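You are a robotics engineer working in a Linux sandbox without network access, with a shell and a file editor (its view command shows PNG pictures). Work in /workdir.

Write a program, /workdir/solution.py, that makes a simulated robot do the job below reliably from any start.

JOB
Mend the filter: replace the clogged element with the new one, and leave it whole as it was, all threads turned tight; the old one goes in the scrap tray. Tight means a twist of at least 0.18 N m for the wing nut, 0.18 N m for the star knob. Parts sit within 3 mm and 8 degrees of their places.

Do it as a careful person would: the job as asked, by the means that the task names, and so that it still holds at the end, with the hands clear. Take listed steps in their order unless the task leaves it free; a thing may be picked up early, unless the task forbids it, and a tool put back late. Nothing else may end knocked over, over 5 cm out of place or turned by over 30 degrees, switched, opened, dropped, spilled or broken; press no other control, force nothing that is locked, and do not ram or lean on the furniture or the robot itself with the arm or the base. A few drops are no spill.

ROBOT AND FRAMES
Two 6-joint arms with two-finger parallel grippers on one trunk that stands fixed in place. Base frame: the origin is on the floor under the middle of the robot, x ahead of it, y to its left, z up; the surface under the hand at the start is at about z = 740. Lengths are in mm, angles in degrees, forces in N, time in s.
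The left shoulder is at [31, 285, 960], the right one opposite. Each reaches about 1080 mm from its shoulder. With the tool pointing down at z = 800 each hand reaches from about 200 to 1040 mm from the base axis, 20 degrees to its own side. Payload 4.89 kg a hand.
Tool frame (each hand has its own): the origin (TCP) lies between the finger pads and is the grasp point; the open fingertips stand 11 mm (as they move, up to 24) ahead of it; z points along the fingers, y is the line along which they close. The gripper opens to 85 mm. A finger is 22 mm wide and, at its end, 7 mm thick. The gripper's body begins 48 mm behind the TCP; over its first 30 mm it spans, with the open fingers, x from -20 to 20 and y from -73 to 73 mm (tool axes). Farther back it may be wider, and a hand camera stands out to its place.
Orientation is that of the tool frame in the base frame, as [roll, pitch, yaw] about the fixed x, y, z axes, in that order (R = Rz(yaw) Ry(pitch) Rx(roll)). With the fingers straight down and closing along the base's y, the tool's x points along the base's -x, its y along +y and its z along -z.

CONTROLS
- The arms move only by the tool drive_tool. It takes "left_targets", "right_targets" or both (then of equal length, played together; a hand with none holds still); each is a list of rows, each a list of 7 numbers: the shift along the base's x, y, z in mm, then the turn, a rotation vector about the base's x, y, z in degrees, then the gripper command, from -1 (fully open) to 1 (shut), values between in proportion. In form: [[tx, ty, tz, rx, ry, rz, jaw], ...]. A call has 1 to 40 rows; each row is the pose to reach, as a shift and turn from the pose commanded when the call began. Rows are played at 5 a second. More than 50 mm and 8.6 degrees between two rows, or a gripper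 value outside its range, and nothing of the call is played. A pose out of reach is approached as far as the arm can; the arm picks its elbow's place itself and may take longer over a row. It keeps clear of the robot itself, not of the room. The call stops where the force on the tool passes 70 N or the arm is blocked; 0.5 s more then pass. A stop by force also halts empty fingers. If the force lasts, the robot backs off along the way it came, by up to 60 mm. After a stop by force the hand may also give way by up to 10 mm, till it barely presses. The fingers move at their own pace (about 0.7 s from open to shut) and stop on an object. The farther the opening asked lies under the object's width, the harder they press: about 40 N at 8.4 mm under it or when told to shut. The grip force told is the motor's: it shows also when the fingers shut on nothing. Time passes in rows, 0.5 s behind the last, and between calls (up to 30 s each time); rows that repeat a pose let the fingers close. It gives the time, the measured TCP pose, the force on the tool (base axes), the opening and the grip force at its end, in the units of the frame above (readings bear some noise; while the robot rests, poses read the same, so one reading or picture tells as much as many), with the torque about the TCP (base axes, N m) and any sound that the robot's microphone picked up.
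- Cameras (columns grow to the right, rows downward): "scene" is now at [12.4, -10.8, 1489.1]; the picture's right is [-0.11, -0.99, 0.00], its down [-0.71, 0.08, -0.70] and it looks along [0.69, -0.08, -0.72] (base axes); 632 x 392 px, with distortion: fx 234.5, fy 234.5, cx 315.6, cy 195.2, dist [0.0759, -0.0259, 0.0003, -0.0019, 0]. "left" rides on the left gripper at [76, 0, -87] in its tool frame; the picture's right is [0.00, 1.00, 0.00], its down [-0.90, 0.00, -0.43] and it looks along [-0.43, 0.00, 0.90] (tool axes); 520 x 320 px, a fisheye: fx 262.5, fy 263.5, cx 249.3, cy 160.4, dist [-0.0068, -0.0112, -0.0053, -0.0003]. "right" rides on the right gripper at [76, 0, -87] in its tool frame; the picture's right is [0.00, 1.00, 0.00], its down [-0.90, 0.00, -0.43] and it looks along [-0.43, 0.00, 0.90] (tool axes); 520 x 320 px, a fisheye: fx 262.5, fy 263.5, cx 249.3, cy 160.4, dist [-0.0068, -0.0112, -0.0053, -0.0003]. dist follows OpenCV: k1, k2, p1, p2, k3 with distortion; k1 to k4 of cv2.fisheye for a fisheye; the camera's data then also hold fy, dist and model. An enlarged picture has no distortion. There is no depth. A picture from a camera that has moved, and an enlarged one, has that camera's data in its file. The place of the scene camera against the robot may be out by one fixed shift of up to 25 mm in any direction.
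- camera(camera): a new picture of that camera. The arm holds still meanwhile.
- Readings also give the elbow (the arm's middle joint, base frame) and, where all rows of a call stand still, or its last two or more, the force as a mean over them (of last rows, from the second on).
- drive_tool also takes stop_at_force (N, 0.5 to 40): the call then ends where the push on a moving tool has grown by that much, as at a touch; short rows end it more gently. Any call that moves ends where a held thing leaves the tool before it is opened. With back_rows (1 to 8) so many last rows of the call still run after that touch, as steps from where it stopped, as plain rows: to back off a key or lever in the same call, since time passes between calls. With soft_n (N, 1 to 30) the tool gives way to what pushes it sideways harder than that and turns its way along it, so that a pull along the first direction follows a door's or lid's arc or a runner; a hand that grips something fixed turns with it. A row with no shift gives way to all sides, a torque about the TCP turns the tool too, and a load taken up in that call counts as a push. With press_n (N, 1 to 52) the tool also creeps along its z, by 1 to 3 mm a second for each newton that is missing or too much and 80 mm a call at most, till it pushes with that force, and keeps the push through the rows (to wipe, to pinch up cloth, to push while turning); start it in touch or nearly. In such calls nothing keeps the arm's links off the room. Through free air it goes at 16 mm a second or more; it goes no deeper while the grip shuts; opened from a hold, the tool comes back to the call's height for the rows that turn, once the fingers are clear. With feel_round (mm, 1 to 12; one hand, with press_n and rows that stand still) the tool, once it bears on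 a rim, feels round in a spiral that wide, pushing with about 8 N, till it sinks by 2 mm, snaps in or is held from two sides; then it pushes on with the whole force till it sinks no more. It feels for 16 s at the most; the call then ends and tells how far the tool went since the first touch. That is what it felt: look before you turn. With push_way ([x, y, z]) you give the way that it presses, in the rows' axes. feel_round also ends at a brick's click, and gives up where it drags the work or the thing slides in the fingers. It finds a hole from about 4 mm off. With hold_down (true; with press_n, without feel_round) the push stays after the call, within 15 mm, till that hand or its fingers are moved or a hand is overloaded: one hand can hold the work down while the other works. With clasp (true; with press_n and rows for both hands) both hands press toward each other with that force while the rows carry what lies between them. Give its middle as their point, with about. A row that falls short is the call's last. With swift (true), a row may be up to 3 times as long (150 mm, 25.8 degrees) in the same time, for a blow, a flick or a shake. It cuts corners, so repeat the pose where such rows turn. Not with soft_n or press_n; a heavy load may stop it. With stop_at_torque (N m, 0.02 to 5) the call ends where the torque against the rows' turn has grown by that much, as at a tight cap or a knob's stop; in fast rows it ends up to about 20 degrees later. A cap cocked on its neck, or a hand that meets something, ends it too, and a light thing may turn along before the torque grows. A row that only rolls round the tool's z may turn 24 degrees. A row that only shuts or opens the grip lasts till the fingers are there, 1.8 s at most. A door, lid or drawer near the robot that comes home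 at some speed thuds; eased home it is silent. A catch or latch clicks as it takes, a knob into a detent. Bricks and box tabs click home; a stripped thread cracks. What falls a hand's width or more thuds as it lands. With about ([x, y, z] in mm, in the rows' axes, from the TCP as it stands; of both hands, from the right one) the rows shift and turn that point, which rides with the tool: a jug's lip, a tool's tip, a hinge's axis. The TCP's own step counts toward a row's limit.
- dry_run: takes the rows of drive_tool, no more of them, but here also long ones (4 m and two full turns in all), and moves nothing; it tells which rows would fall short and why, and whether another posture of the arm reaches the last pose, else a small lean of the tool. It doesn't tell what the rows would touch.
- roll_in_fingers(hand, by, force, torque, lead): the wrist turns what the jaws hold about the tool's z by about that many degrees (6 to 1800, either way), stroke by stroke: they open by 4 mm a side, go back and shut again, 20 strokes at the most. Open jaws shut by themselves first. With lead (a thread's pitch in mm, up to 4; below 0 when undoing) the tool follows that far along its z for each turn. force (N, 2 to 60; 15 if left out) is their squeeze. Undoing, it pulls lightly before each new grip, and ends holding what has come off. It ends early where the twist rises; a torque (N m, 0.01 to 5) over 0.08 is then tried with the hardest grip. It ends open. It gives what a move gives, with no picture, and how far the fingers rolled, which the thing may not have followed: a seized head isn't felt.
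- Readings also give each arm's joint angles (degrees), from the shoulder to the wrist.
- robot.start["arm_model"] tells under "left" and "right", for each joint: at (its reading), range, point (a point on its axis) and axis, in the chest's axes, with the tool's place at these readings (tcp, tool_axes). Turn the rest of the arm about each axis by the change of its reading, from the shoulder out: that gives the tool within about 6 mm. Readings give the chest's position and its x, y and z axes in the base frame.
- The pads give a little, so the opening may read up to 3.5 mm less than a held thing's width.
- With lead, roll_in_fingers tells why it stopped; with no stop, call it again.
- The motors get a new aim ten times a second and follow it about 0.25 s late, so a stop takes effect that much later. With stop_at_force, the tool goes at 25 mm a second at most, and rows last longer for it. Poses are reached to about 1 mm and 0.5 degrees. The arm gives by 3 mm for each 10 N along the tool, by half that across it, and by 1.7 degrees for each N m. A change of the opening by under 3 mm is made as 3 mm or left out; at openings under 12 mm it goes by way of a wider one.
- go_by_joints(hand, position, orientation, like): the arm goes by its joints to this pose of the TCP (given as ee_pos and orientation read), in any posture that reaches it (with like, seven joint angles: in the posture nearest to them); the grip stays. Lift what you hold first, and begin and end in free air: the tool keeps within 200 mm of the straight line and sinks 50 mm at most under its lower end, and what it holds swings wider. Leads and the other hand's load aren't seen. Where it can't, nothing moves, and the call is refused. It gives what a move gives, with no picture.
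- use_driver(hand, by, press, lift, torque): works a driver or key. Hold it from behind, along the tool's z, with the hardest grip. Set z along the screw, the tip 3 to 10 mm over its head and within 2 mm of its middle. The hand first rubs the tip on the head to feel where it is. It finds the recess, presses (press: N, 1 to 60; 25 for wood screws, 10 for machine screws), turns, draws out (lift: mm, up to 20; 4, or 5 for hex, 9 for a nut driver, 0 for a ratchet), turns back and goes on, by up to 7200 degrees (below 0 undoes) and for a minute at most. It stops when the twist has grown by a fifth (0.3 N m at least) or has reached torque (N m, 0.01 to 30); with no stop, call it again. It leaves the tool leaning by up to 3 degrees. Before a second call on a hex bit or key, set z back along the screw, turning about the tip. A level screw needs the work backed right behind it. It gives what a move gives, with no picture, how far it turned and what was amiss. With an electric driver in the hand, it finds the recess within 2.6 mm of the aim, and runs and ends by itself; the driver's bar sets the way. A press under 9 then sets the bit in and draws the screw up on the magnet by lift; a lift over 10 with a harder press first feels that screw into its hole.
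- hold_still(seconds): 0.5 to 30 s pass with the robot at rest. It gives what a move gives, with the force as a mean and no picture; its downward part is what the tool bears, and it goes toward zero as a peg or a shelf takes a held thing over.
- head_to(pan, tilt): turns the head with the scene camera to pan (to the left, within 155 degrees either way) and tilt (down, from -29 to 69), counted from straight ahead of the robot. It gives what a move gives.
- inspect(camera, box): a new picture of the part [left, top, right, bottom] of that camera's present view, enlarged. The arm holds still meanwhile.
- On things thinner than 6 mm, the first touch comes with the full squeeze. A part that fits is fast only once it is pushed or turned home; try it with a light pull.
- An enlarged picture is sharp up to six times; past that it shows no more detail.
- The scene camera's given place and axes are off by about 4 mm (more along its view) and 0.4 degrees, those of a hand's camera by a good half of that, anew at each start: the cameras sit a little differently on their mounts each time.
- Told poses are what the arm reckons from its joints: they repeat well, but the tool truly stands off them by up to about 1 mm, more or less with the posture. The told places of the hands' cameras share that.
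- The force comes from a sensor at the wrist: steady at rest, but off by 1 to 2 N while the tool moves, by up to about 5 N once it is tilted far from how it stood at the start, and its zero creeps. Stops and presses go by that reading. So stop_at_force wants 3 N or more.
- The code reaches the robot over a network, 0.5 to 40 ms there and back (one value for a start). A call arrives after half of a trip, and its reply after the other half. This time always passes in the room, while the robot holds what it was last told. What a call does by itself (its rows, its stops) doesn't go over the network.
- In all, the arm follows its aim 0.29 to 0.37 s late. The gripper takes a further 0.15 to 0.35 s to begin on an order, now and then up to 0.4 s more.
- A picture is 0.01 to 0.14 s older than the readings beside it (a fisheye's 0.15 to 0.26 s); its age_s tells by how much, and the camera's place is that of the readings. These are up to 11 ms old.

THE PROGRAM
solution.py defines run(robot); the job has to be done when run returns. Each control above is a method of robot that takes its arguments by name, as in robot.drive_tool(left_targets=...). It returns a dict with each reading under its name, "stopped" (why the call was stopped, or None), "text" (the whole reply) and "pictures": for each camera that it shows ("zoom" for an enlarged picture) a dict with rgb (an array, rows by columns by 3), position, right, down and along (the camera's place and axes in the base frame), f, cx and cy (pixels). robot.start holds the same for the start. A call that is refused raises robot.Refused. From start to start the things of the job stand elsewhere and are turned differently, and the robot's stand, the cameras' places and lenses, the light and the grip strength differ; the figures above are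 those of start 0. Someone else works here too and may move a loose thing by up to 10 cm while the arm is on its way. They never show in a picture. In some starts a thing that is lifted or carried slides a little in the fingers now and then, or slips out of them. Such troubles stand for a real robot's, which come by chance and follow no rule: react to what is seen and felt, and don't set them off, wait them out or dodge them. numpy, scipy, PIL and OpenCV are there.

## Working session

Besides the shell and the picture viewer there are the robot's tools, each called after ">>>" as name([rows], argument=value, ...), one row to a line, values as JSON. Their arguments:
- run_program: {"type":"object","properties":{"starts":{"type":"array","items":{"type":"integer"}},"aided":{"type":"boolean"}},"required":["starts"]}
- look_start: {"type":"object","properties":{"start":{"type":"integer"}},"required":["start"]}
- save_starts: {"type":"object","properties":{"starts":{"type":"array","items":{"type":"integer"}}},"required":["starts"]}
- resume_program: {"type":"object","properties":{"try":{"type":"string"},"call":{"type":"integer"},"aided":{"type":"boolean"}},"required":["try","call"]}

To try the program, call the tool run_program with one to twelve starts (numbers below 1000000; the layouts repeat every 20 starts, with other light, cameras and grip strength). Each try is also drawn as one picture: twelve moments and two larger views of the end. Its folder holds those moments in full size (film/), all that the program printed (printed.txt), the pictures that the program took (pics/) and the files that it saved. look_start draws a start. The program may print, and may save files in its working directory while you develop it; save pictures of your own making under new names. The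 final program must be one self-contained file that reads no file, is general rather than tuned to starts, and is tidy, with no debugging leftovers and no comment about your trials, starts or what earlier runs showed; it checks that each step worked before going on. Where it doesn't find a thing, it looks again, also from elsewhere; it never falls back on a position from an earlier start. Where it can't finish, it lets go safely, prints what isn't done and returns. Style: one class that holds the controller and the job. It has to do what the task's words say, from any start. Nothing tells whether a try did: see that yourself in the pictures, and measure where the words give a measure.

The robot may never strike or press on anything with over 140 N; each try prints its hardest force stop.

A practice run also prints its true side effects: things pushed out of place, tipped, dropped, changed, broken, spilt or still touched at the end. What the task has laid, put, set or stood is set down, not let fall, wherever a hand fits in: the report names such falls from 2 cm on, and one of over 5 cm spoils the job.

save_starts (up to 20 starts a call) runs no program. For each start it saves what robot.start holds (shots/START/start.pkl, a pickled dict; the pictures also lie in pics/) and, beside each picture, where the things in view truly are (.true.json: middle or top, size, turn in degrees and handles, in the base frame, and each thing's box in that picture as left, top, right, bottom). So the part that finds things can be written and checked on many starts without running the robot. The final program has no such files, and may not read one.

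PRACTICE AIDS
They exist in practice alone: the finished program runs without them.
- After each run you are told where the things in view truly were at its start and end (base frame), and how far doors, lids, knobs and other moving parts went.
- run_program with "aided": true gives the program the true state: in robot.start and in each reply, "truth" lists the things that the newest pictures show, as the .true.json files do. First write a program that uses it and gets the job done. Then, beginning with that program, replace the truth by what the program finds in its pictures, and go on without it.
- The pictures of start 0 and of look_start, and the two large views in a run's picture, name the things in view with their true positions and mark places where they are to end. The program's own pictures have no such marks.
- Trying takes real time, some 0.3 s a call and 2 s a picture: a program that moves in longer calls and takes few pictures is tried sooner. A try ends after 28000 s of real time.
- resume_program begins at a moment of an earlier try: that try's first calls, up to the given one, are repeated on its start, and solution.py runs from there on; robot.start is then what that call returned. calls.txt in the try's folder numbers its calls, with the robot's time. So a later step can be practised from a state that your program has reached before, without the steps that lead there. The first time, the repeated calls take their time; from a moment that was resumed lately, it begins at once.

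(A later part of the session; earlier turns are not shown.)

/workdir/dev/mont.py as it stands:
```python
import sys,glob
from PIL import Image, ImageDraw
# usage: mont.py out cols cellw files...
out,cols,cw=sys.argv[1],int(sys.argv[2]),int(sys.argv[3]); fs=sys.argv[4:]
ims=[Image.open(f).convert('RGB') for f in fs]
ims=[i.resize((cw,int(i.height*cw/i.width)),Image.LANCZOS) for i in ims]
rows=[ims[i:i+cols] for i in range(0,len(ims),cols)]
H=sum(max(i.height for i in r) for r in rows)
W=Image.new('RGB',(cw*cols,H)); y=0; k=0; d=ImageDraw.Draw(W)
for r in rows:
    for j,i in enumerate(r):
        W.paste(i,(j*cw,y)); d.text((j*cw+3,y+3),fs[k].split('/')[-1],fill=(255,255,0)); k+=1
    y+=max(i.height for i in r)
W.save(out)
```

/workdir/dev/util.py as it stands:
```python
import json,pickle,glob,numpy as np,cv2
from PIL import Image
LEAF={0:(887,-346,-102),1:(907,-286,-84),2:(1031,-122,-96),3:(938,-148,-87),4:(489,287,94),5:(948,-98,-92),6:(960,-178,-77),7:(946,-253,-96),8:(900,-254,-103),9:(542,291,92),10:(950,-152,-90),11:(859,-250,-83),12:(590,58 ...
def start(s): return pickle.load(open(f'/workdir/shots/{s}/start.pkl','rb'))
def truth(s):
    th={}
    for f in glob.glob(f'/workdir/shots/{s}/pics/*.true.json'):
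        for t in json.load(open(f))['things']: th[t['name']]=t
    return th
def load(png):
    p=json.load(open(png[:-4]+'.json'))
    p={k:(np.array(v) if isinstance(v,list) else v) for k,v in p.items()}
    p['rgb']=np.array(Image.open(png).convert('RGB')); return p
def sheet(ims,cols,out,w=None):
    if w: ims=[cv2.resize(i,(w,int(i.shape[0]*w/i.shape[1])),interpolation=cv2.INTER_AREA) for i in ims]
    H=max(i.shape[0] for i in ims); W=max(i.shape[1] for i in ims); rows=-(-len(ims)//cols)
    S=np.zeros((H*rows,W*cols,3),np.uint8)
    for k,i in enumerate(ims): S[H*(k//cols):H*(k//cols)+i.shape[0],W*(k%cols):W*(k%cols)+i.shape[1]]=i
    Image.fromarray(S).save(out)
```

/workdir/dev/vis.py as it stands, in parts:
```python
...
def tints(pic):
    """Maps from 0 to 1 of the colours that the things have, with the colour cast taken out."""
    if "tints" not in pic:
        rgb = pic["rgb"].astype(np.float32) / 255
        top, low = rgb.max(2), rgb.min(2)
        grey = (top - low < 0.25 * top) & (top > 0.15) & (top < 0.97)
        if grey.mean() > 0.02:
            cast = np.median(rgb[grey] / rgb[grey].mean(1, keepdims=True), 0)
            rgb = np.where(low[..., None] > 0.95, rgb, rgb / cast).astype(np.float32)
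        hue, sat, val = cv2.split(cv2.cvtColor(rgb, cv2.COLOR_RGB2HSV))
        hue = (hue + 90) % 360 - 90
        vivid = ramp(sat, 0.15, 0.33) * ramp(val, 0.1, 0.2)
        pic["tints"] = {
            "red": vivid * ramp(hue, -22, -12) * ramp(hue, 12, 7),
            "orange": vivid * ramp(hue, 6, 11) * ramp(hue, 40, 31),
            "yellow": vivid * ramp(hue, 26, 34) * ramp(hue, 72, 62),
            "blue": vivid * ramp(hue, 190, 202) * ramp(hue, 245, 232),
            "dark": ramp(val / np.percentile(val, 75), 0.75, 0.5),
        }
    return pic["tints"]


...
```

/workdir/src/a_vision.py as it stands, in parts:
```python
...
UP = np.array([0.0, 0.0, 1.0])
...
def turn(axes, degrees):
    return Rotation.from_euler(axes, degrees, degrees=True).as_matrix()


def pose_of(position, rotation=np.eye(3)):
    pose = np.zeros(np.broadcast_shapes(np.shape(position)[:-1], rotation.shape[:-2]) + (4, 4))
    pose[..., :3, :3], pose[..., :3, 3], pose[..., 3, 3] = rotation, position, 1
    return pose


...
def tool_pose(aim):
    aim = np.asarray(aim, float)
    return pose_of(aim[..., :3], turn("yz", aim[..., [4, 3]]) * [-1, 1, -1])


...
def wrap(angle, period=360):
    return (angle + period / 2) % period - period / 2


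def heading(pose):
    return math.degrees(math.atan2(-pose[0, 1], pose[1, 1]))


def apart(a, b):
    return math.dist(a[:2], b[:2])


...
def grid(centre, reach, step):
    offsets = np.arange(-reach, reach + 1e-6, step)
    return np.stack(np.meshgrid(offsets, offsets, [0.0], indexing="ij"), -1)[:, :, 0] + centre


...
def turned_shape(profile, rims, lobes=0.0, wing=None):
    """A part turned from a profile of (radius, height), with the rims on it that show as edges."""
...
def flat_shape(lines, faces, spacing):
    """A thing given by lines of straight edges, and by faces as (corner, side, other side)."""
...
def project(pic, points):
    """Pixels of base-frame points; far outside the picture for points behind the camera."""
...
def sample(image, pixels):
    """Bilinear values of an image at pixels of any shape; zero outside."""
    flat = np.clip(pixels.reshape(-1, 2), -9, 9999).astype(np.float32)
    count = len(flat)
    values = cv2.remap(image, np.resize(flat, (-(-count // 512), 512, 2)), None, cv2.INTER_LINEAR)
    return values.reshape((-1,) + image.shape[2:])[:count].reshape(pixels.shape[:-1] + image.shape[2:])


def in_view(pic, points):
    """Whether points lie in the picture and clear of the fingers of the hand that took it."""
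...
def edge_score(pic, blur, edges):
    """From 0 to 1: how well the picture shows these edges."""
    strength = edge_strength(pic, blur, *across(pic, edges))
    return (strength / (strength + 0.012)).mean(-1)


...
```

View /workdir/pics/m.png

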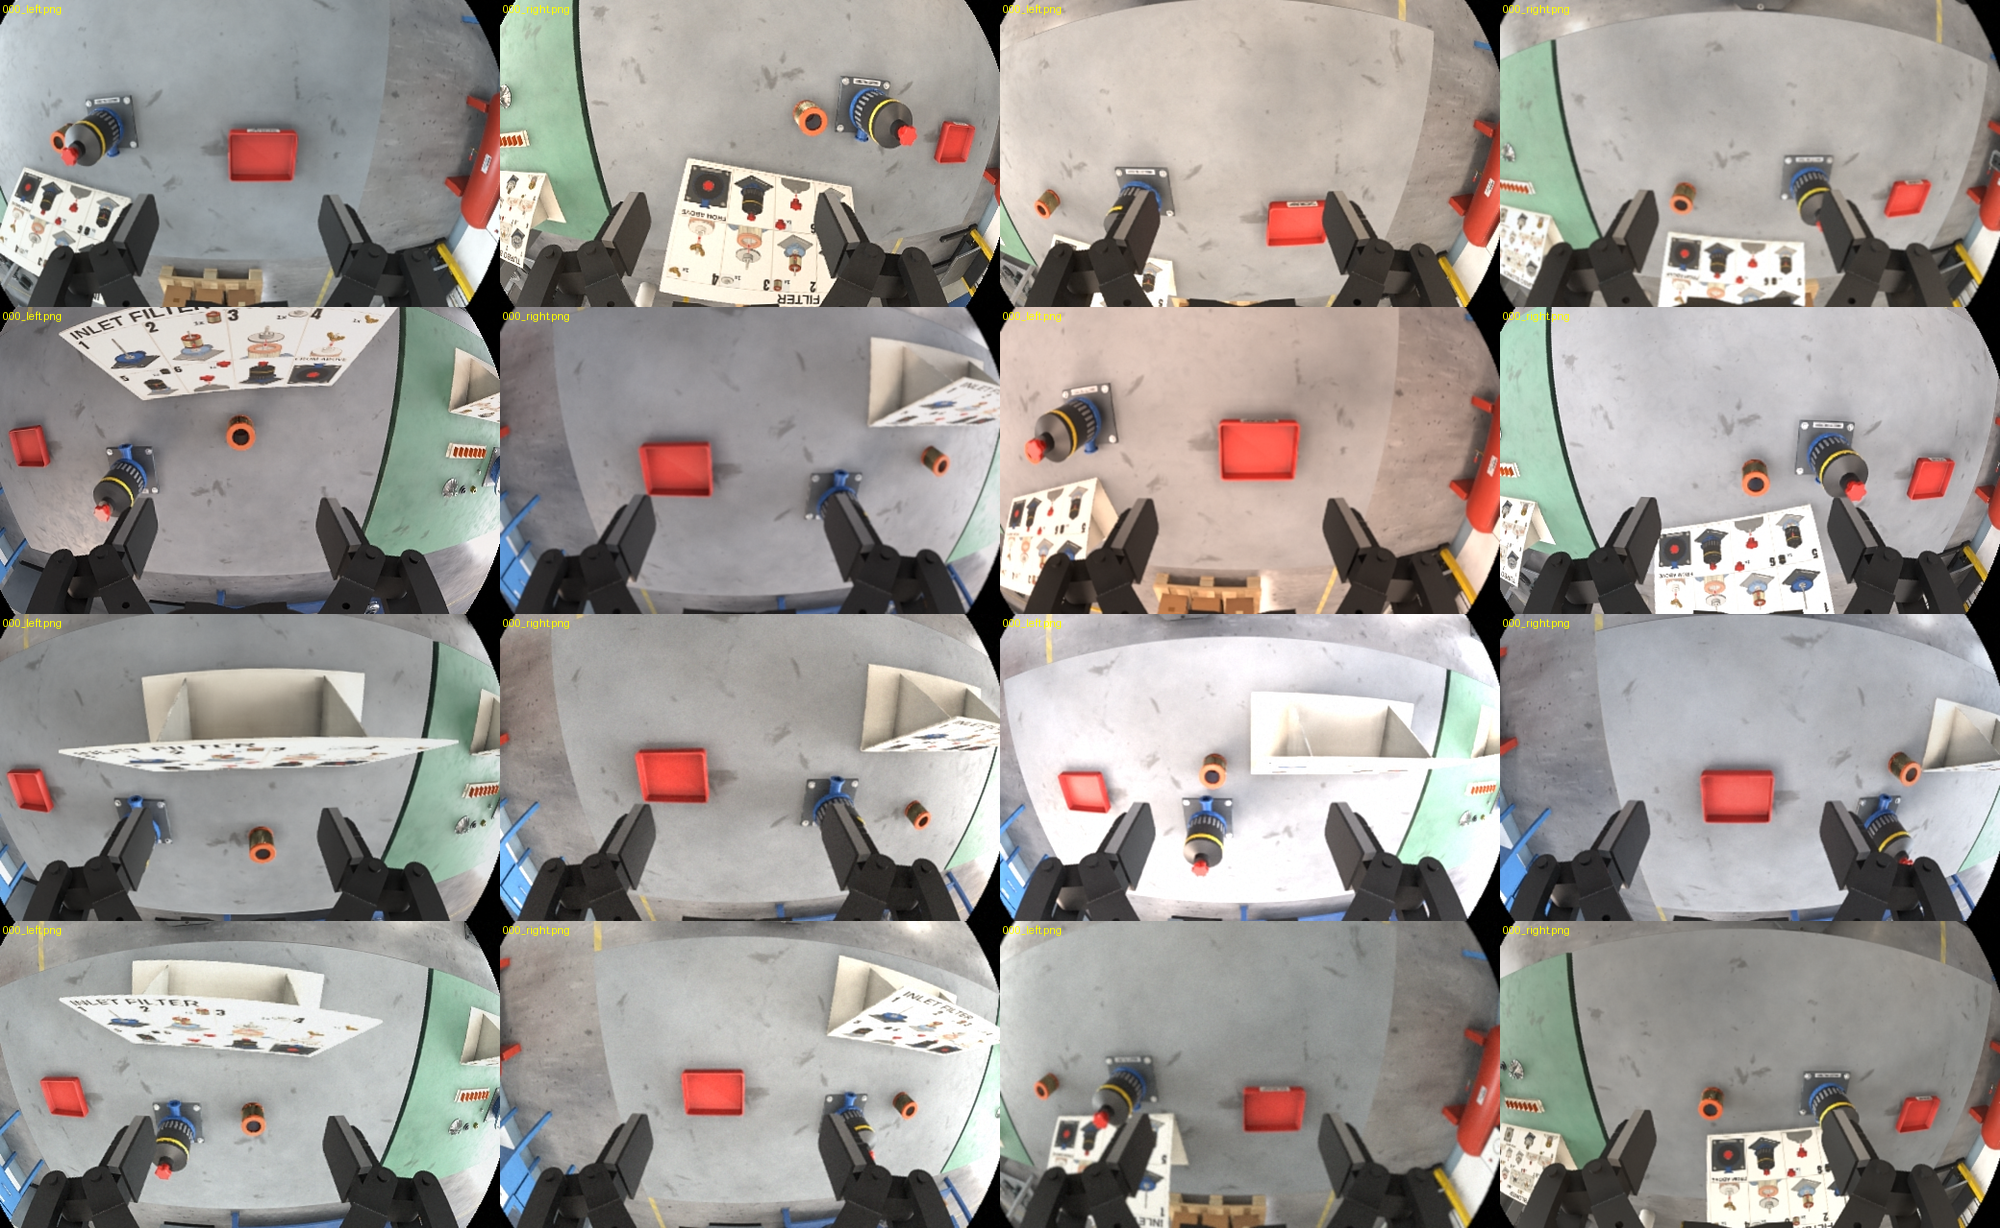

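```bash
cd /workdir && cat runs/*/printed.txt | grep -o -E "(row [0-9]+[^]]{0,260}|STOP.*|.{0,80}out of reach.{0,200}|.{0,100}left the tool.{0,200})" | sed -E 's/[0-9]+(\.[0-9]+)?/N/g' | cut -c1-330 | sort | uniq -c | sort -rn | head -20; python3 -c "
import sys; sys.path.insert(0,'dev')
from util import *
for s in range(20): st=start(s); print(st['chest position'], st['arm_model']['left']['point'][0], st['left_orientation'], st['left_width'], end=' | ')
"; sed -n 1,60p runs/010_start0/printed.txt | cut -c1-260
```

```text
      6 row N (right hand): the force on the tool changed by as much as was asked; the  [
      2 row N (right hand): the force on the tool changed by as much as was asked; the commanded pose now lies on the row's line, as far along as the tool got"
      2 row N (right hand): the force on the tool changed by as much as was asked; the commanded pose now lies on the row's line, as far along as the tool got ["right joints allow a turn about the tool's z of: [N, -N
      1 row N, N, N (row N: the arm would meet the other arm; short by N mm and N degrees; another posture of the arm reaches the last pose)', 'right hand would fall short': 'row N, N, N (row N: the arm would meet the other arm; short by N mm and N degrees; anoth
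      1 row N (right hand): the torque grew by the amount asked; the commanded pose is [
      1 row N (right hand): the force on the tool changed by as much as was asked; the  ['stops so far: N, the hardest at N N'
      1 row N (right hand): the force on the tool changed by as much as was asked (hand [
      1 right hand out of reach, approached as far as the arm can: row N (row N: the arm would meet the other arm; short by N mm and N degrees)
      1 ] F [N, -N, N] T [N, N, N] w N g N stopped in row N (right hand): the held thing left the tool; the commanded pose is now the []
      1 STOP stopped in row N (right hand): the torque grew by the amount asked; the commanded pose is now the measured one
      1 STOP stopped in row N (right hand): the held thing left the tool; the commanded pose is now the measured one
[0.0, 0.1, 959.8] [60.0, 420.0, 0.0] [180.0, 0.0, -180.0] 85.2 | [0.1, 0.1, 960.0] [60.0, 420.0, 0.0] [-180.0, 0.0, -180.0] 85.3 | [-0.1, -0.0, 960.0] [60.0, 420.0, 0.0] [180.0, -0.1, -179.8] 85.3 | [0.0, -0.0, 960.0] [60.0, 420.0, 0.0] [179.9, -0.2, 179.9] 85.2 | [-0.0, -0.1, 960.2] [60.0, 420.0, 0.0] [180.0, 0.0, -180.0] 85.1 | [-0.1, -0.0, 960.1] [60.0, 420.0, 0.0] [-179.9, -0.1, -179.9] 85.2 | [-0.0, -0.0, 960.0] [60.0, 420.0, 0.0] [180.0, 0.0, 180.0] 85.3 | [0.1, -0.0, 959.9] [60.0, 420.0, 0.0] [180.0, 0.0, -180.0] 85.1 | [-0.1, -0.0, 959.8] [60.0, 420.0, 0.0] [180.0, 0.0, -180.0] 85.2 | [-0.0, -0.2, 959.9] [60.0, 420.0, 0.0] [-180.0, 0.0, 179.9] 85.3 | [-0.1, 0.0, 960.0] [60.0, 420.0, 0.0] [-180.0, 0.1, 180.0] 85.0 | [-0.1, 0.0, 960.0] [60.0, 420.0, 0.0] [180.0, 0.0, 180.0] 85.2 | [0.2, -0.1, 960.1] [60.0, 420.0, 0.0] [-180.0, 0.0, 180.0] 85.1 | [0.1, 0.0, 959.9] [60.0, 420.0, 0.0] [-180.0, 0.0, -180.0] 85.2 | [0.0, 0.1, 960.0] [60.0, 420.0, 0.0] [180.0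, 0.0, 180.0] 85.3 | [-0.0, -0.1, 959.9] [60.0, 420.0, 0.0] [-180.0, 0.0, 180.0] 85.2 | [-0.1, -0.0, 959.9] [60.0, 420.0, 0.0] [-180.0, 0.0, -180.0] 85.2 | [-0.1, 0.1, 960.1] [60.0, 420.0, 0.0] [-180.0, 0.0, 180.0] 85.1 | [0.2, -0.1, 960.2] [60.0, 420.0, 0.0] [180.0, 0.0, 180.0] 85.1 | [-0.0, -0.1, 960.0] [60.0, 420.0, 0.0] [180.0, 0.1, 180.0] 85.1 | tilted 230.9 cmd [ 620. -138.  950.] -90 [620.2, -138.5, 949.9] [179.9, -25.0, 89.6] F [0.9, -1.7, 0.7] T [0.19, 0.13, 0.05] w 76.4 g 0.0  []
down 236.0 cmd [ 620. -138.  843.] -90 [620.2, -138.2, 843.6] [179.8, -25.0, 89.8] F [0.8, -0.6, 0.6] T [0.06, 0.1, 0.05] w 76.4 g 0.0  []
old 238.2 cmd [ 620. -138.  843.] -90 [620.3, -138.3, 843.7] [179.9, -25.0, 89.7] F [1.2, -0.4, 2.8] T [0.1, 0.18, 0.04] w 58.0 g 38.9  []
old 239.4 cmd [ 620. -138.  847.] -90 [619.7, -138.4, 846.9] [179.9, -25.0, 89.8] F [1.3, -1.3, -0.5] T [0.16, 0.16, 0.07] w 58.0 g 39.7  []
old 241.2 cmd [ 620. -138.  858.] -90 [619.8, -138.4, 857.8] [179.8, -25.0, 89.8] F [0.6, -1.6, -0.8] T [0.21, 0.08, 0.02] w 58.0 g 39.7  []
    TRUE clogged element [([620.0, -130.0, 826.0], -90.0, 0)]
    TRUE clogged element [([620.0, -130.0, 967.0], -90.0, 0)]
set 248.3 cmd [620.   60.  803.5] -90 [620.2, 59.7, 803.5] [179.9, -25.0, 89.8] F [1.5, -1.5, -0.3] T [0.24, 0.17, 0.05] w 58.0 g 39.7 stopped in row 7 (right hand): the force on the tool changed by as much as was asked; the  []
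    TRUE clogged element [([620.0, 68.0, 772.0], -90.0, 0)]
new 259.1 cmd [ 643. -276.  803.] -90 [643.2, -276.1, 802.9] [-179.9, -25.0, 89.8] F [1.4, -0.7, 1.1] T [0.04, 0.19, 0.05] w 58.0 g 39.4  []
    TRUE new element [([621.0, -129.0, 969.0], 146.0, 0)]
   el 856.0 [621.3, -138.0, 855.6] [1.3, -2.4, 0.3] [0.26, 0.18, 0.08] []
   el 854.0 [621.4, -138.1, 854.2] [0.6, -2.1, 0.0] [0.25, 0.08, 0.04] []
   el 852.0 [621.3, -137.9, 851.8] [1.1, -1.2, 0.1] [0.13, 0.15, 0.06] []
   el 850.0 [621.4, -138.0, 850.1] [0.1, -1.6, 1.3] [0.18, 0.26, 0.07] []
   el 848.0 [620.9, -138.2, 847.8] [-0.8, -1.4, -0.6] [0.09, 0.12, 0.01] []
   el 846.0 [621.2, -138.4, 846.0] [-2.0, -1.9, 0.4] [0.09, 0.33, 0.07] []
   el 844.0 [620.7, -137.9, 843.9] [-0.7, -3.4, 0.3] [0.1, 0.26, 0.06] []
   el 842.0 [620.9, -138.2, 842.7] [-2.8, -2.6, 2.7] [0.15, 0.3, 0.05] []
   el 840.0 [620.7, -138.3, 842.5] [-0.7, -1.7, 5.1] [0.25, 0.22, 0.07] []
   el 838.0 [620.8, -138.3, 842.5] [-5.6, -2.7, 11.5] [0.26, 0.18, 0.09] []
   el 836.0 [620.8, -138.4, 842.5] [-7.3, -3.3, 16.8] [0.27, 0.42, 0.15] []
    TRUE new element [([621.0, -130.0, 812.0], 146.0, 0)]
    TRUE new element [([621.0, -130.0, 812.0], 146.0, 0)]
   pl 955.0 [620.2, -129.3, 955.1] [1.1, -0.7, 0.2] [0.1, 0.15, 0.01] []
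   pl 953.0 [620.2, -129.6, 952.9] [0.8, -0.8, -0.2] [0.09, 0.12, 0.0] []
   pl 951.0 [620.3, -129.2, 950.9] [1.2, -0.9, 0.1] [0.12, 0.15, 0.0] []
   pl 949.0 [620.1, -129.5, 948.9] [0.6, -0.8, -0.3] [0.11, 0.06, 0.0] []
   pl 947.0 [620.1, -129.2, 946.9] [0.8, -1.1, -0.1] [0.16, 0.11, 0.0] []
   pl 909.0 [620.1, -129.2, 908.5] [0.7, 0.1, -0.3] [-0.02, 0.09, 0.0] []
   pl 906.0 [620.1, -129.4, 906.4] [0.2, -0.3, 0.0] [0.04, 0.01, 0.0] []
   pl 903.0 [620.1, -129.3, 903.0] [0.2, -0.4, -0.2] [0.06, 0.01, 0.0] []
   pl 900.0 [620.1, -129.4, 899.9] [0.5, -0.6, -0.6] [0.08, 0.07, -0.01] []
   pl 897.0 [619.9, -129.3, 896.6] [0.0, -0.3, 0.0] [0.04, -0.03, 0.0] []
   pl 882.0 [619.9, -129.1, 882.0] [0.3, -0.5, -0.1] [0.05, 0.03, 0.01] []
   pl 880.0 [619.9, -129.2, 880.0] [0.5, -0.7, 0.3] [0.09, 0.06, 0.01] []
   pl 878.0 [620.0, -129.3, 877.8] [0.6, -0.7, 0.2] [0.11, 0.07, -0.01] []
   pl 876.0 [619.9, -129.4, 875.6] [0.6, -0.8, -0.4] [0.11, 0.06, 0.01] []
   pl 874.0 [619.9, -129.2, 875.2] [0.3, -1.1, 2.7] [0.04, 0.07, -0.02] []
   pl 872.0 [620.0, -129.2, 875.1] [-0.7, -1.9, 7.2] [0.28, 0.1, 0.0] []
    TRUE retaining plate [([620.0, -129.0, 849.0], -90.0, 0)]
    TRUE retaining plate [([620.0, -129.0, 849.0], -90.0, 0)]
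nut 333.0 cmd [520.   60.  765.5] -25 [519.9, 59.9, 764.9] [-179.9, 0.1, 155.1] F [0.3, -0.8, 0.3] T [0.12, 0.04, -0.01] w 16.0 g 40.2  []
   nut 945.0 [620.7, -129.8, 945.2] [1.3, -0.2, 0.7] [0.02, 0.16, 0.01] []
   nut 943.0 [620.6, -130.0, 943.2] [0.7, -0.2, -0.6] [0.03, 0.07, 0.0] []
   nut 941.0 [620.8, -129.8, 941.1] [0.7, -0.5, 0.3] [0.06, 0.09, 0.01] []
   nut 939.0 [620.9, -129.9, 939.0] [0.6, -0.8, -0.2] [0.09, 0.07, 0.0] []
   nut 937.0 [620.7, -130.0, 936.8] [0.2, -0.8, -0.1] [0.1, 0.03, 0.0] []
   nut 901.0 [621.1, -130.0, 901.1] [1.6, -0.6, 0.0] [0.06, 0.22, 0.01] []
   nut 899.0 [621.1, -130.1, 898.8] [1.6, -0.3, 0.1] [0.03, 0.21, 0.0] []
   nut 897.0 [620.9, -129.9, 897.4] [0.1, -0.1, 2.1] [0.05, 0.12, 0.0] []
   nut 895.0 [620.4, -129.8, 895.1] [-1.0, 0.0, 0.3] [0.01, 0.11, 0.0] []
   nut 893.0 [620.2, -129.8, 892.9] [-1.4, -0.5, -0.8] [0.12, 0.21, -0.01] []
   nut 891.0 [620.2, -129.8, 892.9] [-3.8, -1.2, 4.5] [0.12, 0.24, -0.02] []
   nut 889.0 [620.2, -129.8, 892.9] [-4.9, -1.7, 8.8] [0.14, 0.27, -0.01] []
    TRUE wing nut [([620.0, -130.0, 877.0], 90.0, 0)]
```

```bash
cd /workdir && python3 dev/mont.py pics/m.png 5 390 $(ls runs/007_start0/pics/*_right.png | head -12) $(ls runs/010_start0/pics/*_right.png | head -13)
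```

```text
ls: cannot access 'runs/010_start0/pics/*_right.png': No such file or directory
```

View /workdir/pics/m.png

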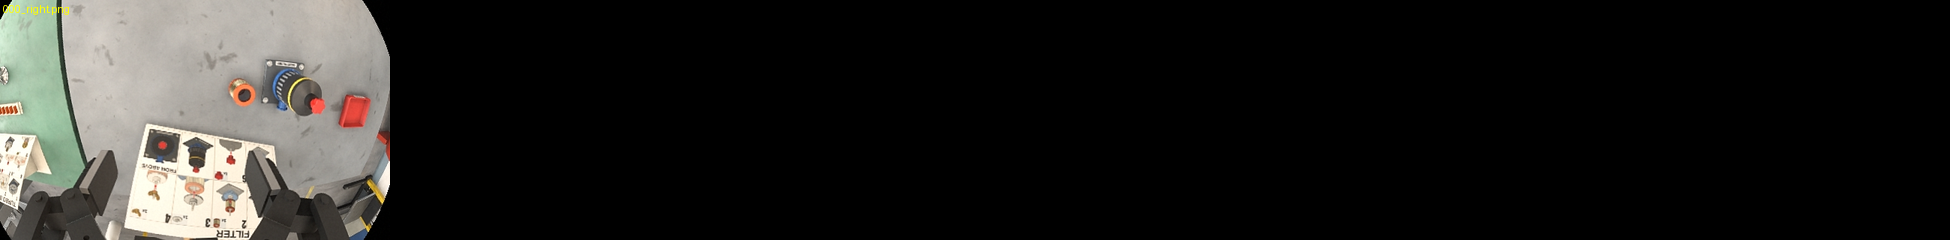

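```bash
cd /workdir && ls runs/007_start0/pics runs/010_start0/pics | grep png | tr '\n' ' '; python3 dev/mont.py pics/m.png 6 300 $(ls runs/007_start0/pics/*zoom*.png | head -12) $(ls runs/010_start0/pics/*zoom*.png | head -12); cat runs/010_start0/printed.txt | sed -n 61,120p | cut -c1-220; tail -30 runs/011_start0/printed.txt | cut -c1-220
```

```text
000_left.png 000_right.png 000_scene.png 022_zoom.png 036_zoom.png 044_zoom.png 048_zoom.png 050_zoom.png 072_zoom.png 074_zoom.png 081_zoom.png 084_zoom.png 087_zoom.png 090_zoom.png 096_zoom.png 100_zoom.png 103_zoom.png 105_zoom.png 106_scene.png 107_zoom.png 112_zoom.png 120_zoom.png 123_zoom.png 128_zoom.png 142_zoom.png 148_zoom.png 156_zoom.png 177_zoom.png 181_zoom.png 189_zoom.png 205_zoom.png slow 686.0 cmd [ 620.  -130.   942.7] 121 [619.8, -129.7, 942.7] [-180.0, 0.1, -58.9] F [0.7, -0.7, -0.1] T [0.1, 0.08, 0.0] w 0.0 g 29.2  []
    TRUE star knob [([705.0, 115.0, 754.0], -65.0, 61)]
slow 687.5 cmd [ 620.  -130.   942.7] 118 [619.8, -129.7, 942.7] [-180.0, 0.1, -62.1] F [0.8, -0.8, 0.0] T [0.11, 0.1, 0.0] w 0.0 g 28.6  []
    TRUE star knob [([705.0, 115.0, 754.0], -65.0, 61)]
slow 688.9 cmd [ 620.  -130.   942.7] 115 [619.8, -129.7, 942.7] [180.0, 0.1, -64.8] F [0.4, -1.5, 0.1] T [0.2, 0.04, 0.01] w 0.0 g 29.8  []
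    TRUE star knob [([705.0, 115.0, 754.0], -65.0, 61)]
slow 690.4 cmd [ 620.  -130.   942.7] 112 [619.8, -129.7, 942.7] [-180.0, 0.1, -68.0] F [0.8, -1.5, -0.3] T [0.21, 0.1, 0.0] w 0.0 g 29.9  []
    TRUE star knob [([705.0, 115.0, 754.0], -65.0, 61)]
slow 691.8 cmd [ 620.  -130.   942.7] 109 [619.7, -129.7, 942.7] [180.0, 0.1, -70.8] F [0.5, -1.1, 0.4] T [0.16, 0.08, 0.0] w 0.0 g 29.1  []
    TRUE star knob [([705.0, 115.0, 754.0], -65.0, 61)]
slow 693.2 cmd [ 620.  -130.   942.7] 106 [619.7, -129.7, 942.7] [180.0, 0.1, -74.1] F [0.7, -1.1, 0.2] T [0.16, 0.08, 0.0] w 0.0 g 29.7  []
    TRUE star knob [([705.0, 115.0, 754.0], -65.0, 61)]
slow 694.7 cmd [ 620.  -130.   942.7] 103 [619.7, -129.7, 942.7] [-180.0, 0.1, -77.0] F [-0.2, -0.7, 0.2] T [0.1, -0.03, 0.01] w 0.0 g 30.0  []
    TRUE star knob [([705.0, 115.0, 754.0], -65.0, 61)]
slow 696.1 cmd [ 620.  -130.   942.7] 100 [619.7, -129.7, 942.7] [-180.0, 0.1, -80.2] F [0.6, -1.1, -0.5] T [0.15, 0.08, 0.0] w 0.0 g 29.2  []
    TRUE star knob [([705.0, 115.0, 754.0], -65.0, 61)]
slow 697.5 cmd [ 620.  -130.   942.7] 97 [619.7, -129.6, 942.7] [180.0, 0.1, -83.1] F [0.6, -0.6, 0.0] T [0.09, 0.09, 0.0] w 0.0 g 29.5  []
    TRUE star knob [([705.0, 115.0, 754.0], -65.0, 61)]
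slow 699.0 cmd [ 620.  -130.   942.7] 94 [619.7, -129.6, 942.7] [180.0, 0.1, -85.9] F [0.0, -0.7, -0.1] T [0.1, -0.01, -0.01] w 0.0 g 29.6  []
    TRUE star knob [([705.0, 115.0, 754.0], -65.0, 61)]
slow 700.4 cmd [ 620.  -130.   942.7] 91 [619.6, -129.6, 942.7] [180.0, 0.1, -89.1] F [0.6, -0.8, -0.5] T [0.11, 0.07, 0.01] w 0.0 g 29.7  []
    TRUE star knob [([705.0, 115.0, 754.0], -65.0, 61)]
slow 701.9 cmd [ 620.  -130.   942.7] 88 [619.6, -129.6, 942.7] [-180.0, 0.1, -92.0] F [0.7, -0.9, -0.1] T [0.13, 0.1, -0.01] w 0.0 g 29.1  []
    TRUE star knob [([705.0, 115.0, 754.0], -65.0, 61)]
slow 703.3 cmd [ 620.  -130.   942.7] 85 [619.6, -129.6, 942.7] [180.0, 0.1, -94.8] F [0.8, -0.6, 0.4] T [0.09, 0.1, -0.01] w 0.0 g 29.8  []
    TRUE star knob [([705.0, 115.0, 754.0], -65.0, 61)]
slow 704.8 cmd [ 620.  -130.   942.7] 82 [619.6, -129.6, 942.8] [-180.0, 0.1, -97.9] F [0.5, -1.2, 0.1] T [0.17, 0.06, 0.0] w 0.0 g 29.0  []
    TRUE star knob [([705.0, 115.0, 754.0], -65.0, 61)]
open 706.6 cmd [ 620.  -130.   942.7] 82 [619.8, -129.6, 942.8] [-180.0, 0.1, -97.9] F [0.4, -0.9, 0.2] T [0.13, 0.06, 0.0] w 49.6 g 0.0  []
    TRUE star knob [([705.0, 115.0, 754.0], -65.0, 61)]
```

View /workdir/pics/m.png

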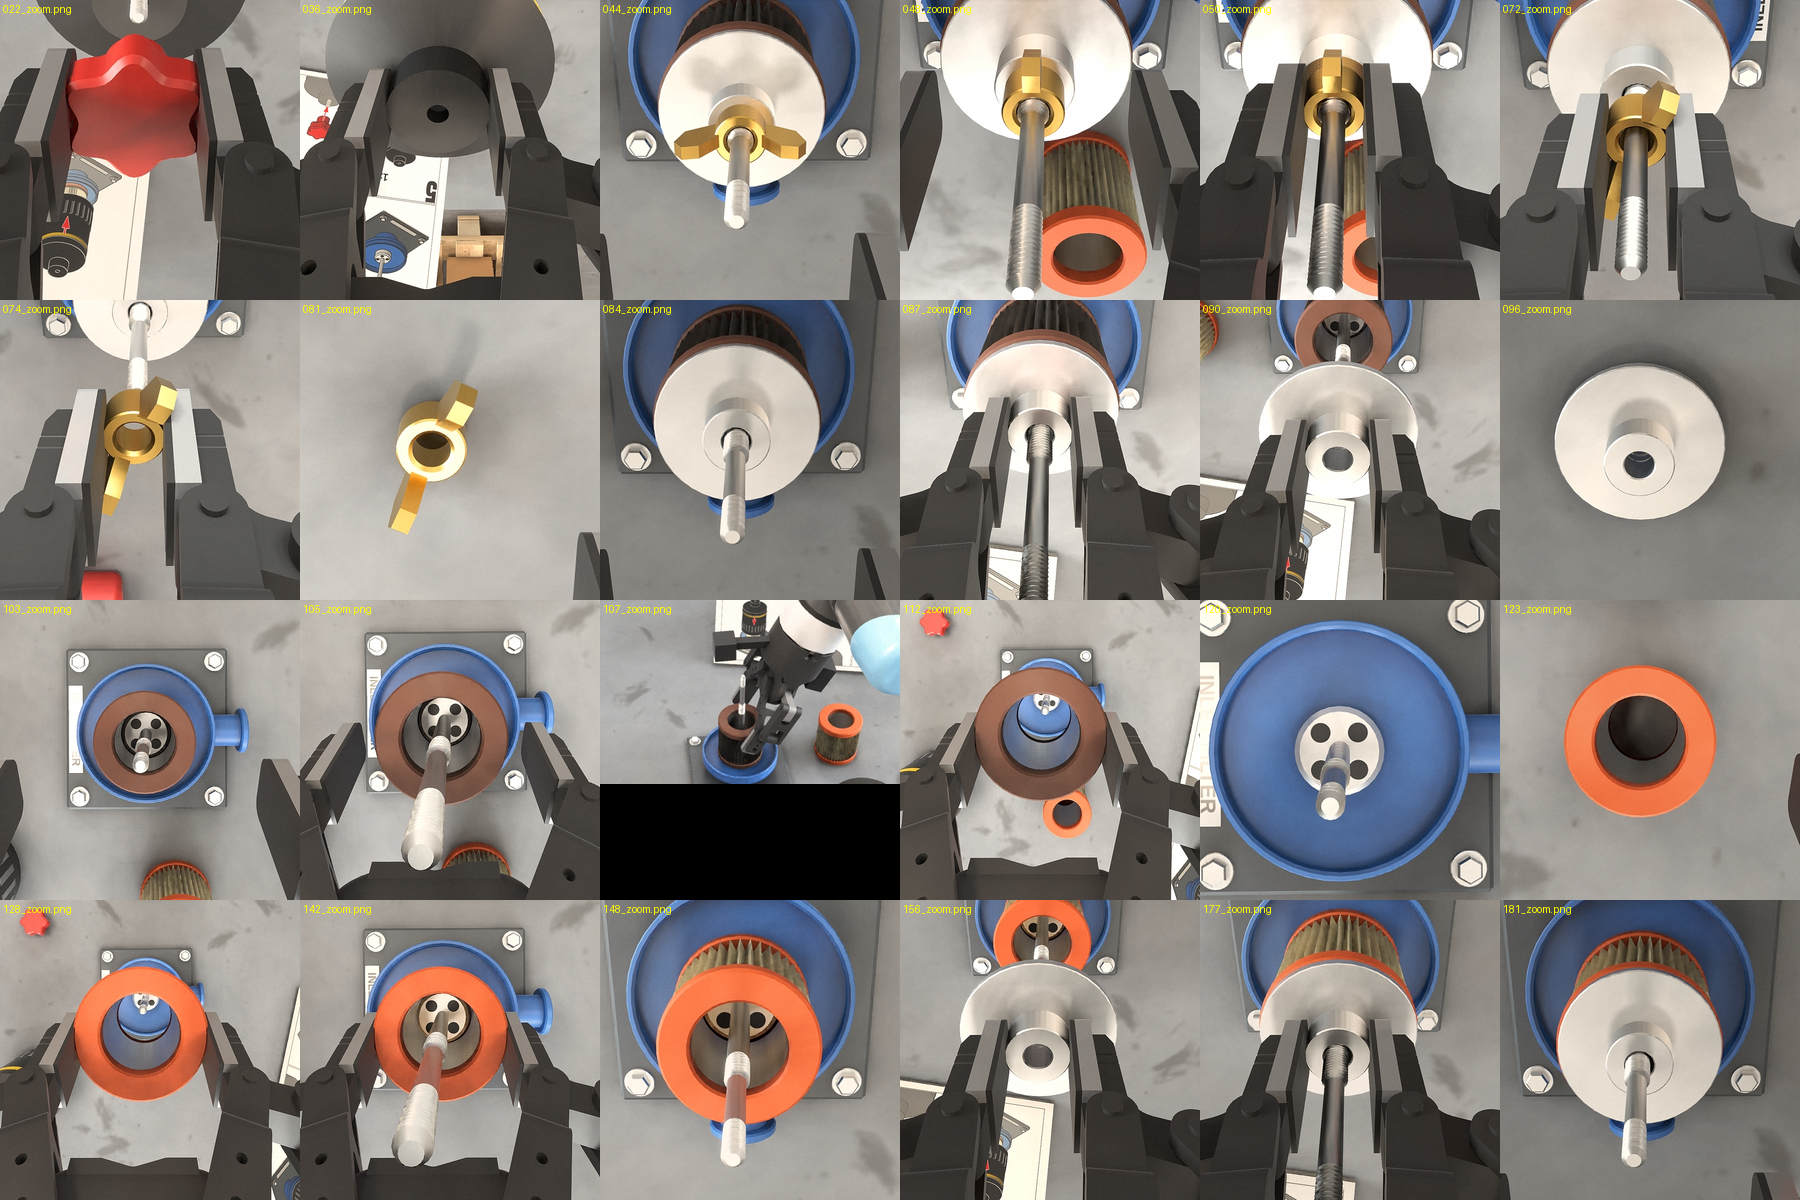

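```bash
cd /workdir && python3 - <<'E'
s=open('src/a_vision.py').read()
s=s.rstrip('\n')+'\n'
open('src/a_vision.py','w').write(s)
E
cat > src/b_things.py <<'E'


# ---------------------------------------------------------------- the things

STUD = 179.0  # the stud's tip, over the bench
TRAY_FLOOR = 4.0

KNOB = turned_shape(
    [(3.3, 0), (9, 0), (9, 14), (15.5, 14), (16.46, 15.1), (16.46, 24.1), (14.73, 26), (0, 26), (0, 14), (3.3, 14)],
    [(3.3, 0), (9, 0), (16.46, 15.1), (16.46, 24.1), (14.73, 26)], lobes=1.92)
HOOD = turned_shape(
    [(0, 0), (44.8, 0), (44.8, 100), (16.9, 110), (16.9, 126), (0, 126)],
    [(44.8, 0), (45, 80), (45, 88), (44.8, 100), (16.9, 110), (16.9, 126), (3.55, 126)])
NUT = turned_shape(
    [(4.3, 0), (7.95, 0), (7.95, 10.6), (7.55, 11), (5.2, 11), (4.3, 10.1)],
    [(4.3, 0), (7.95, 0), (7.95, 10.6), (7.55, 11), (5.2, 11), (4.3, 10.1)],
    wing=[(7.9, 2.1), (16.9, 8.1), (19.4, 16), (16.9, 20), (11.9, 19), (6.4, 11)])
PLATE = turned_shape(
    [(4.7, 0), (16.5, 0), (16.5, 5), (27.8, 5), (27.8, 8.3), (10.85, 8.3), (10.85, 20.4), (4.7, 20.4)],
    [(4.7, 0), (16.5, 0), (27.8, 5), (27.8, 8.3), (10.85, 8.3), (10.85, 20.4), (4.7, 20.4)])
ELEMENT = turned_shape(
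    [(17.3, 0), (28.85, 0), (28.85, 63), (27.85, 64), (18.3, 64), (17.3, 63)],
    [(17.3, 0), (28.85, 1), (28.85, 57.3), (28.85, 63), (27.85, 64), (18.3, 64), (17.3, 63), (17.3, 58)])
HOUSING = turned_shape(
    [(0, 0), (99, 0), (99, 10), (90, 40), (4, 45), (4, STUD), (0, STUD)], [(52, 45)])
TRAY = flat_shape(
    [[(-x, -y, 30), (x, -y, 30), (x, y, 30), (-x, y, 30), (-x, -y, 30)] for x, y in ((75, 60), (71, 56))],
    [((-75, -60, 30), (150, 0, 0), (0, 120, 0))], 6)
LEAFLET = flat_shape(
    [[(-210, -96, 0), (-210, 54, 265), (210, 54, 265), (210, -96, 0),
      (-210, -96, 0), (-210, 96, 0), (210, 96, 0), (210, -96, 0)]],
    [((-210, -96, 0), (420, 0, 0), (0, 150, 265)), ((-210, 96, 0), (420, 0, 0), (0, -42, 200))]
    + [((x, -96, 0), (0, 192, 0), (0, 0, 40)) for x in (-210, 210)], 45)


def new_thing(name, shape, marks=(), period=0):
    """marks: its patches of colour as (tint, height, radius). period: the turn after which it looks the same."""
    return SimpleNamespace(name=name, shape=shape, marks=marks, period=period, pose=None)


def new_part(name, shape, marks, seat, grip, width, opening, lean=0, period=0, pitch=0, travel=0):
    """seat: its foot over the bench when fitted. grip: the TCP over its foot. travel: its thread's length."""
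    part = new_thing(name, shape, marks, period)
    vars(part).update(seat=seat, width=width, opening=opening, pitch=pitch, travel=travel,
                      grip=np.linalg.inv(tool_pose([lean / 3, 0, grip, 0, lean])))
    return part


# ---------------------------------------------------------------- searching

def ramp(value, low, high):
    return np.clip((value - low) / (high - low), 0, 1).astype(np.float32)


def tints(pic):
    """Maps from 0 to 1 of the colours that the things have, with the colour cast taken out."""
    if "tints" not in pic:
        rgb = pic["rgb"].astype(np.float32) / 255
        top, low = rgb.max(2), rgb.min(2)
        grey = (top - low < 0.25 * top) & (top > 0.15) & (top < 0.97)
        if grey.mean() > 0.02:
            cast = np.median(rgb[grey] / rgb[grey].mean(1, keepdims=True), 0)
            rgb = np.where(low[..., None] > 0.95, rgb, rgb / cast).astype(np.float32)
        hue, saturation, value = cv2.split(cv2.cvtColor(rgb, cv2.COLOR_RGB2HSV))
        hue = wrap(hue)
        vivid = ramp(saturation, 0.15, 0.33) * ramp(value, 0.1, 0.2)
        pic["tints"] = {
            "red": vivid * ramp(hue, -22, -12) * ramp(hue, 12, 7),
            "orange": vivid * ramp(hue, 6, 11) * ramp(hue, 40, 31),
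            "yellow": vivid * ramp(hue, 26, 34) * ramp(hue, 72, 62),
            "dark": ramp(value / np.percentile(value, 75), 0.75, 0.5),
        }
    return pic["tints"]


def sightings(pic, thing, centre, reach):
    """Places round a centre where a picture seems to show a thing standing, the likeliest first."""
    step = 4
    places = grid(centre, reach, step)
    likeness = 1.0
    for tint, z, radius in thing.marks:
        patch = sample(tints(pic)[tint], project(pic, places + UP * z))
        near, far = (cv2.GaussianBlur(patch, (0, 0), scale * radius / step) for scale in (0.5, 1.5))
        likeness = likeness * np.maximum(near - far, 0)
    if not thing.marks:
        likeness = np.array([edge_score(pic, 2.0, row[:, None, None] + thing.shape.edges[::4]) for row in places])
    peaks = (likeness == cv2.dilate(likeness, np.ones((13, 13)))) & (likeness > 0.1 ** max(len(thing.marks), 1))
    return places[peaks][np.argsort(-likeness[peaks])]


def stances(thing, place):
    """Upright poses of a thing at a place, turned every way that makes it look different."""
    return [pose_of(place, turn("z", yaw)) for yaw in range(0, thing.period or 1, 30)]


def best_leaflet(pics, centre, reach, step, yaws):
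    """The pose round a centre at which these pictures best show the leaflet, and its score."""
    places = grid(centre, reach, step).astype(np.float32)
    scores = np.zeros((len(yaws),) + places.shape[:2], np.float32)
    for (i, yaw), pic in itertools.product(enumerate(yaws), pics):
        score = edge_score(pic, 2.0, places[:, :, None, None] + np.float32(LEAFLET.edges @ turn("z", yaw).T))
        scores[i] += score if "tool" in pic else cv2.dilate(score, np.ones((2 * round(15 / step) + 1,) * 2))
    i, j, k = np.unravel_index(scores.argmax(), scores.shape)
    return pose_of(places[j, k], turn("z", yaws[i])), scores.max() / len(pics)
E
cat > dev/lib.py <<'E'
import sys,glob,time; sys.path.insert(0,'/workdir/dev')
from util import *
def module(files=None):
    G={'__name__':'sol'}
    files=files or sorted(f for f in glob.glob('/workdir/src/*.py'))
    exec(compile(''.join(open(f).read() for f in files),'sol','exec'),G)
    from types import SimpleNamespace
    return SimpleNamespace(**G),G
np.set_printoptions(precision=2,suppress=True,linewidth=170)
E
cat > dev/t3.py <<'E'
from lib import *
V,G=module(['/workdir/src/a_vision.py','/workdir/src/b_things.py'])
things={'filter hood':(V.new_thing('h',V.HOOD,[('red',145,17),('dark',80,45)]),40),'new element':(V.new_thing('e',V.ELEMENT,[('orange',60,29)]),0),'scrap':(V.new_thing('t',V.TRAY,[('red',15,65)],180),0)}
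for s in range(20):
    st=start(s); T=truth(s); out=[]
    for n,(th,z) in things.items():
        c=np.array(T[n].get('centre') or T[n]['top'])
        for cam in ('left','right'):
            p=st['pictures'][cam]; p['tool']=V.pose_of(np.array(st[cam+'_ee_pos']),V.turn('xyz',st[cam+'_orientation'])); p['opening']=85
            S=V.sightings(p,th,np.array([700,0,740+z]),600)
            S=S[(S[:,0]>330)&(S[:,0]<1050)]
            S=S[V.in_view(p,S+V.UP*th.shape.height)]
            d=[V.apart(x,c) for x in S]; k=int(np.argmin(d)) if d else -1
            out.append(f"{n[:3]} {cam[0]} "+(f"#{k}/{len(S)} {d[k]:4.0f}" if d and d[k]<40 else f"--/{len(S)}     "))
    t=time.time(); F=np.array(T['filter hood']['centre'])*[1,1,0]+[0,0,740]; pics=list(st['pictures'].values())
    P,sc=V.best_leaflet(pics,F,600,15,np.arange(-180,180,7.5)); P2,s2=V.best_leaflet(pics,P[:3,3],24,4,V.heading(P)+np.arange(-8,8.1,1))
    print(s,' | '.join(out),P2[:2,3],round(V.heading(P2)),round(float(sc),2),round(float(s2),2),LEAF.get(s),round(time.time()-t,1),flush=True)
E
cd dev && python3 t3.py
```

```text
0 fil l #0/2    4 | fil r #0/7    2 | new l #0/1    1 | new r #1/4   22 | scr l #0/3    4 | scr r #0/3   10 [ 883. -348.] -100 0.46 0.5 (887, -346, -102) 11.9
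1 fil l #0/2    6 | fil r #0/5    6 | new l #0/1   10 | new r #0/5   18 | scr l #0/2    0 | scr r #0/4   14 [ 909. -286.] -84 0.43 0.48 (907, -286, -84) 11.6
2 fil l --/0      | fil r #0/3   11 | new l --/1      | new r #0/5   12 | scr l #0/1   13 | scr r --/2      [1024. -125.] -96 0.34 0.36 (1031, -122, -96) 11.9
3 fil l #0/2    7 | fil r #0/5    2 | new l #0/1   12 | new r #0/4   22 | scr l #0/2    2 | scr r #0/5   11 [ 943. -150.] -86 0.43 0.49 (938, -148, -87) 12.3
4 fil l --/4      | fil r --/2      | new l #0/5   23 | new r #0/2    7 | scr l #0/1    2 | scr r #0/1    4 [488. 285.] 94 0.39 0.5 (489, 287, 94) 13.3
5 fil l --/1      | fil r #0/6    2 | new l #0/3    1 | new r #0/3   23 | scr l #0/1    6 | scr r #0/4   16 [ 955. -104.] -93 0.42 0.45 (948, -98, -92) 11.1
6 fil l #0/3    8 | fil r #0/5    8 | new l #0/1   20 | new r #0/2   23 | scr l #0/3    2 | scr r #0/4   17 [ 955. -175.] -77 0.37 0.44 (960, -178, -77) 12.5
7 fil l #0/5    3 | fil r --/8      | new l #0/2    9 | new r #0/5   29 | scr l #0/2    6 | scr r #0/6    3 [ 940. -250.] -96 0.41 0.43 (946, -253, -96) 12.4
8 fil l #0/3    4 | fil r #0/8    4 | new l #0/3    9 | new r #0/4   26 | scr l #0/3    4 | scr r #0/6   15 [ 898. -258.] -103 0.44 0.5 (900, -254, -103) 14.2
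9 fil l --/2      | fil r --/2      | new l #0/2   14 | new r --/1      | scr l #0/1    2 | scr r #0/1    2 [540. 296.] 91 0.53 0.61 (542, 291, 92) 13.1
10 fil l #0/2    4 | fil r #0/7    6 | new l #0/3    8 | new r #0/2   29 | scr l #0/2    8 | scr r #0/5    6 [ 942. -156.] -89 0.43 0.46 (950, -152, -90) 11.0
11 fil l #0/4    6 | fil r #0/6    9 | new l --/3      | new r #0/4   21 | scr l #0/2    8 | scr r #0/3    8 [ 860. -250.] -84 0.39 0.42 (859, -250, -83) 12.5
12 fil l #0/2    6 | fil r --/3      | new l #1/3   29 | new r #0/1   12 | scr l --/2      | scr r #0/1    4 [594. 495.] 89 0.47 0.48 (590, 587, 83) 10.6
13 fil l #0/2    6 | fil r --/4      | new l #0/1   11 | new r #0/3   19 | scr l #0/2    6 | scr r #0/3    9 [ 986. -149.] -88 0.4 0.46 None 11.2
14 fil l #0/4   11 | fil r --/2      | new l #0/3   20 | new r #0/3    8 | scr l #0/2    4 | scr r #0/1    8 [522. 208.] 86 0.49 0.59 (523, 209, 85) 10.5
15 fil l --/5      | fil r #0/4    2 | new l #0/1    7 | new r #0/8   17 | scr l #0/1    7 | scr r #0/2   26 [ 815. -347.] -92 0.46 0.52 (815, -346, -92) 10.9
16 fil l #0/3    4 | fil r #0/8    0 | new l #0/2    1 | new r #0/6   16 | scr l #0/2    4 | scr r #0/4   11 [ 954. -299.] -106 0.38 0.39 None 10.9
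17 fil l --/2      | fil r --/6      | new l #0/2    3 | new r #0/3   25 | scr l #0/1    8 | scr r #0/3   13 [ 930. -181.] -86 0.42 0.5 None 15.2
18 fil l --/4      | fil r --/2      | new l #0/4   23 | new r #0/4    8 | scr l #0/1    4 | scr r #0/1    2 [568. 324.] 80 0.38 0.48 (567, 328, 80) 15.3
19 fil l --/2      | fil r #0/9    4 | new l #0/2   13 | new r #1/3   16 | scr l #0/1   12 | scr r #0/3   10 [ 936. -295.] -100 0.37 0.42 None 15.4
```

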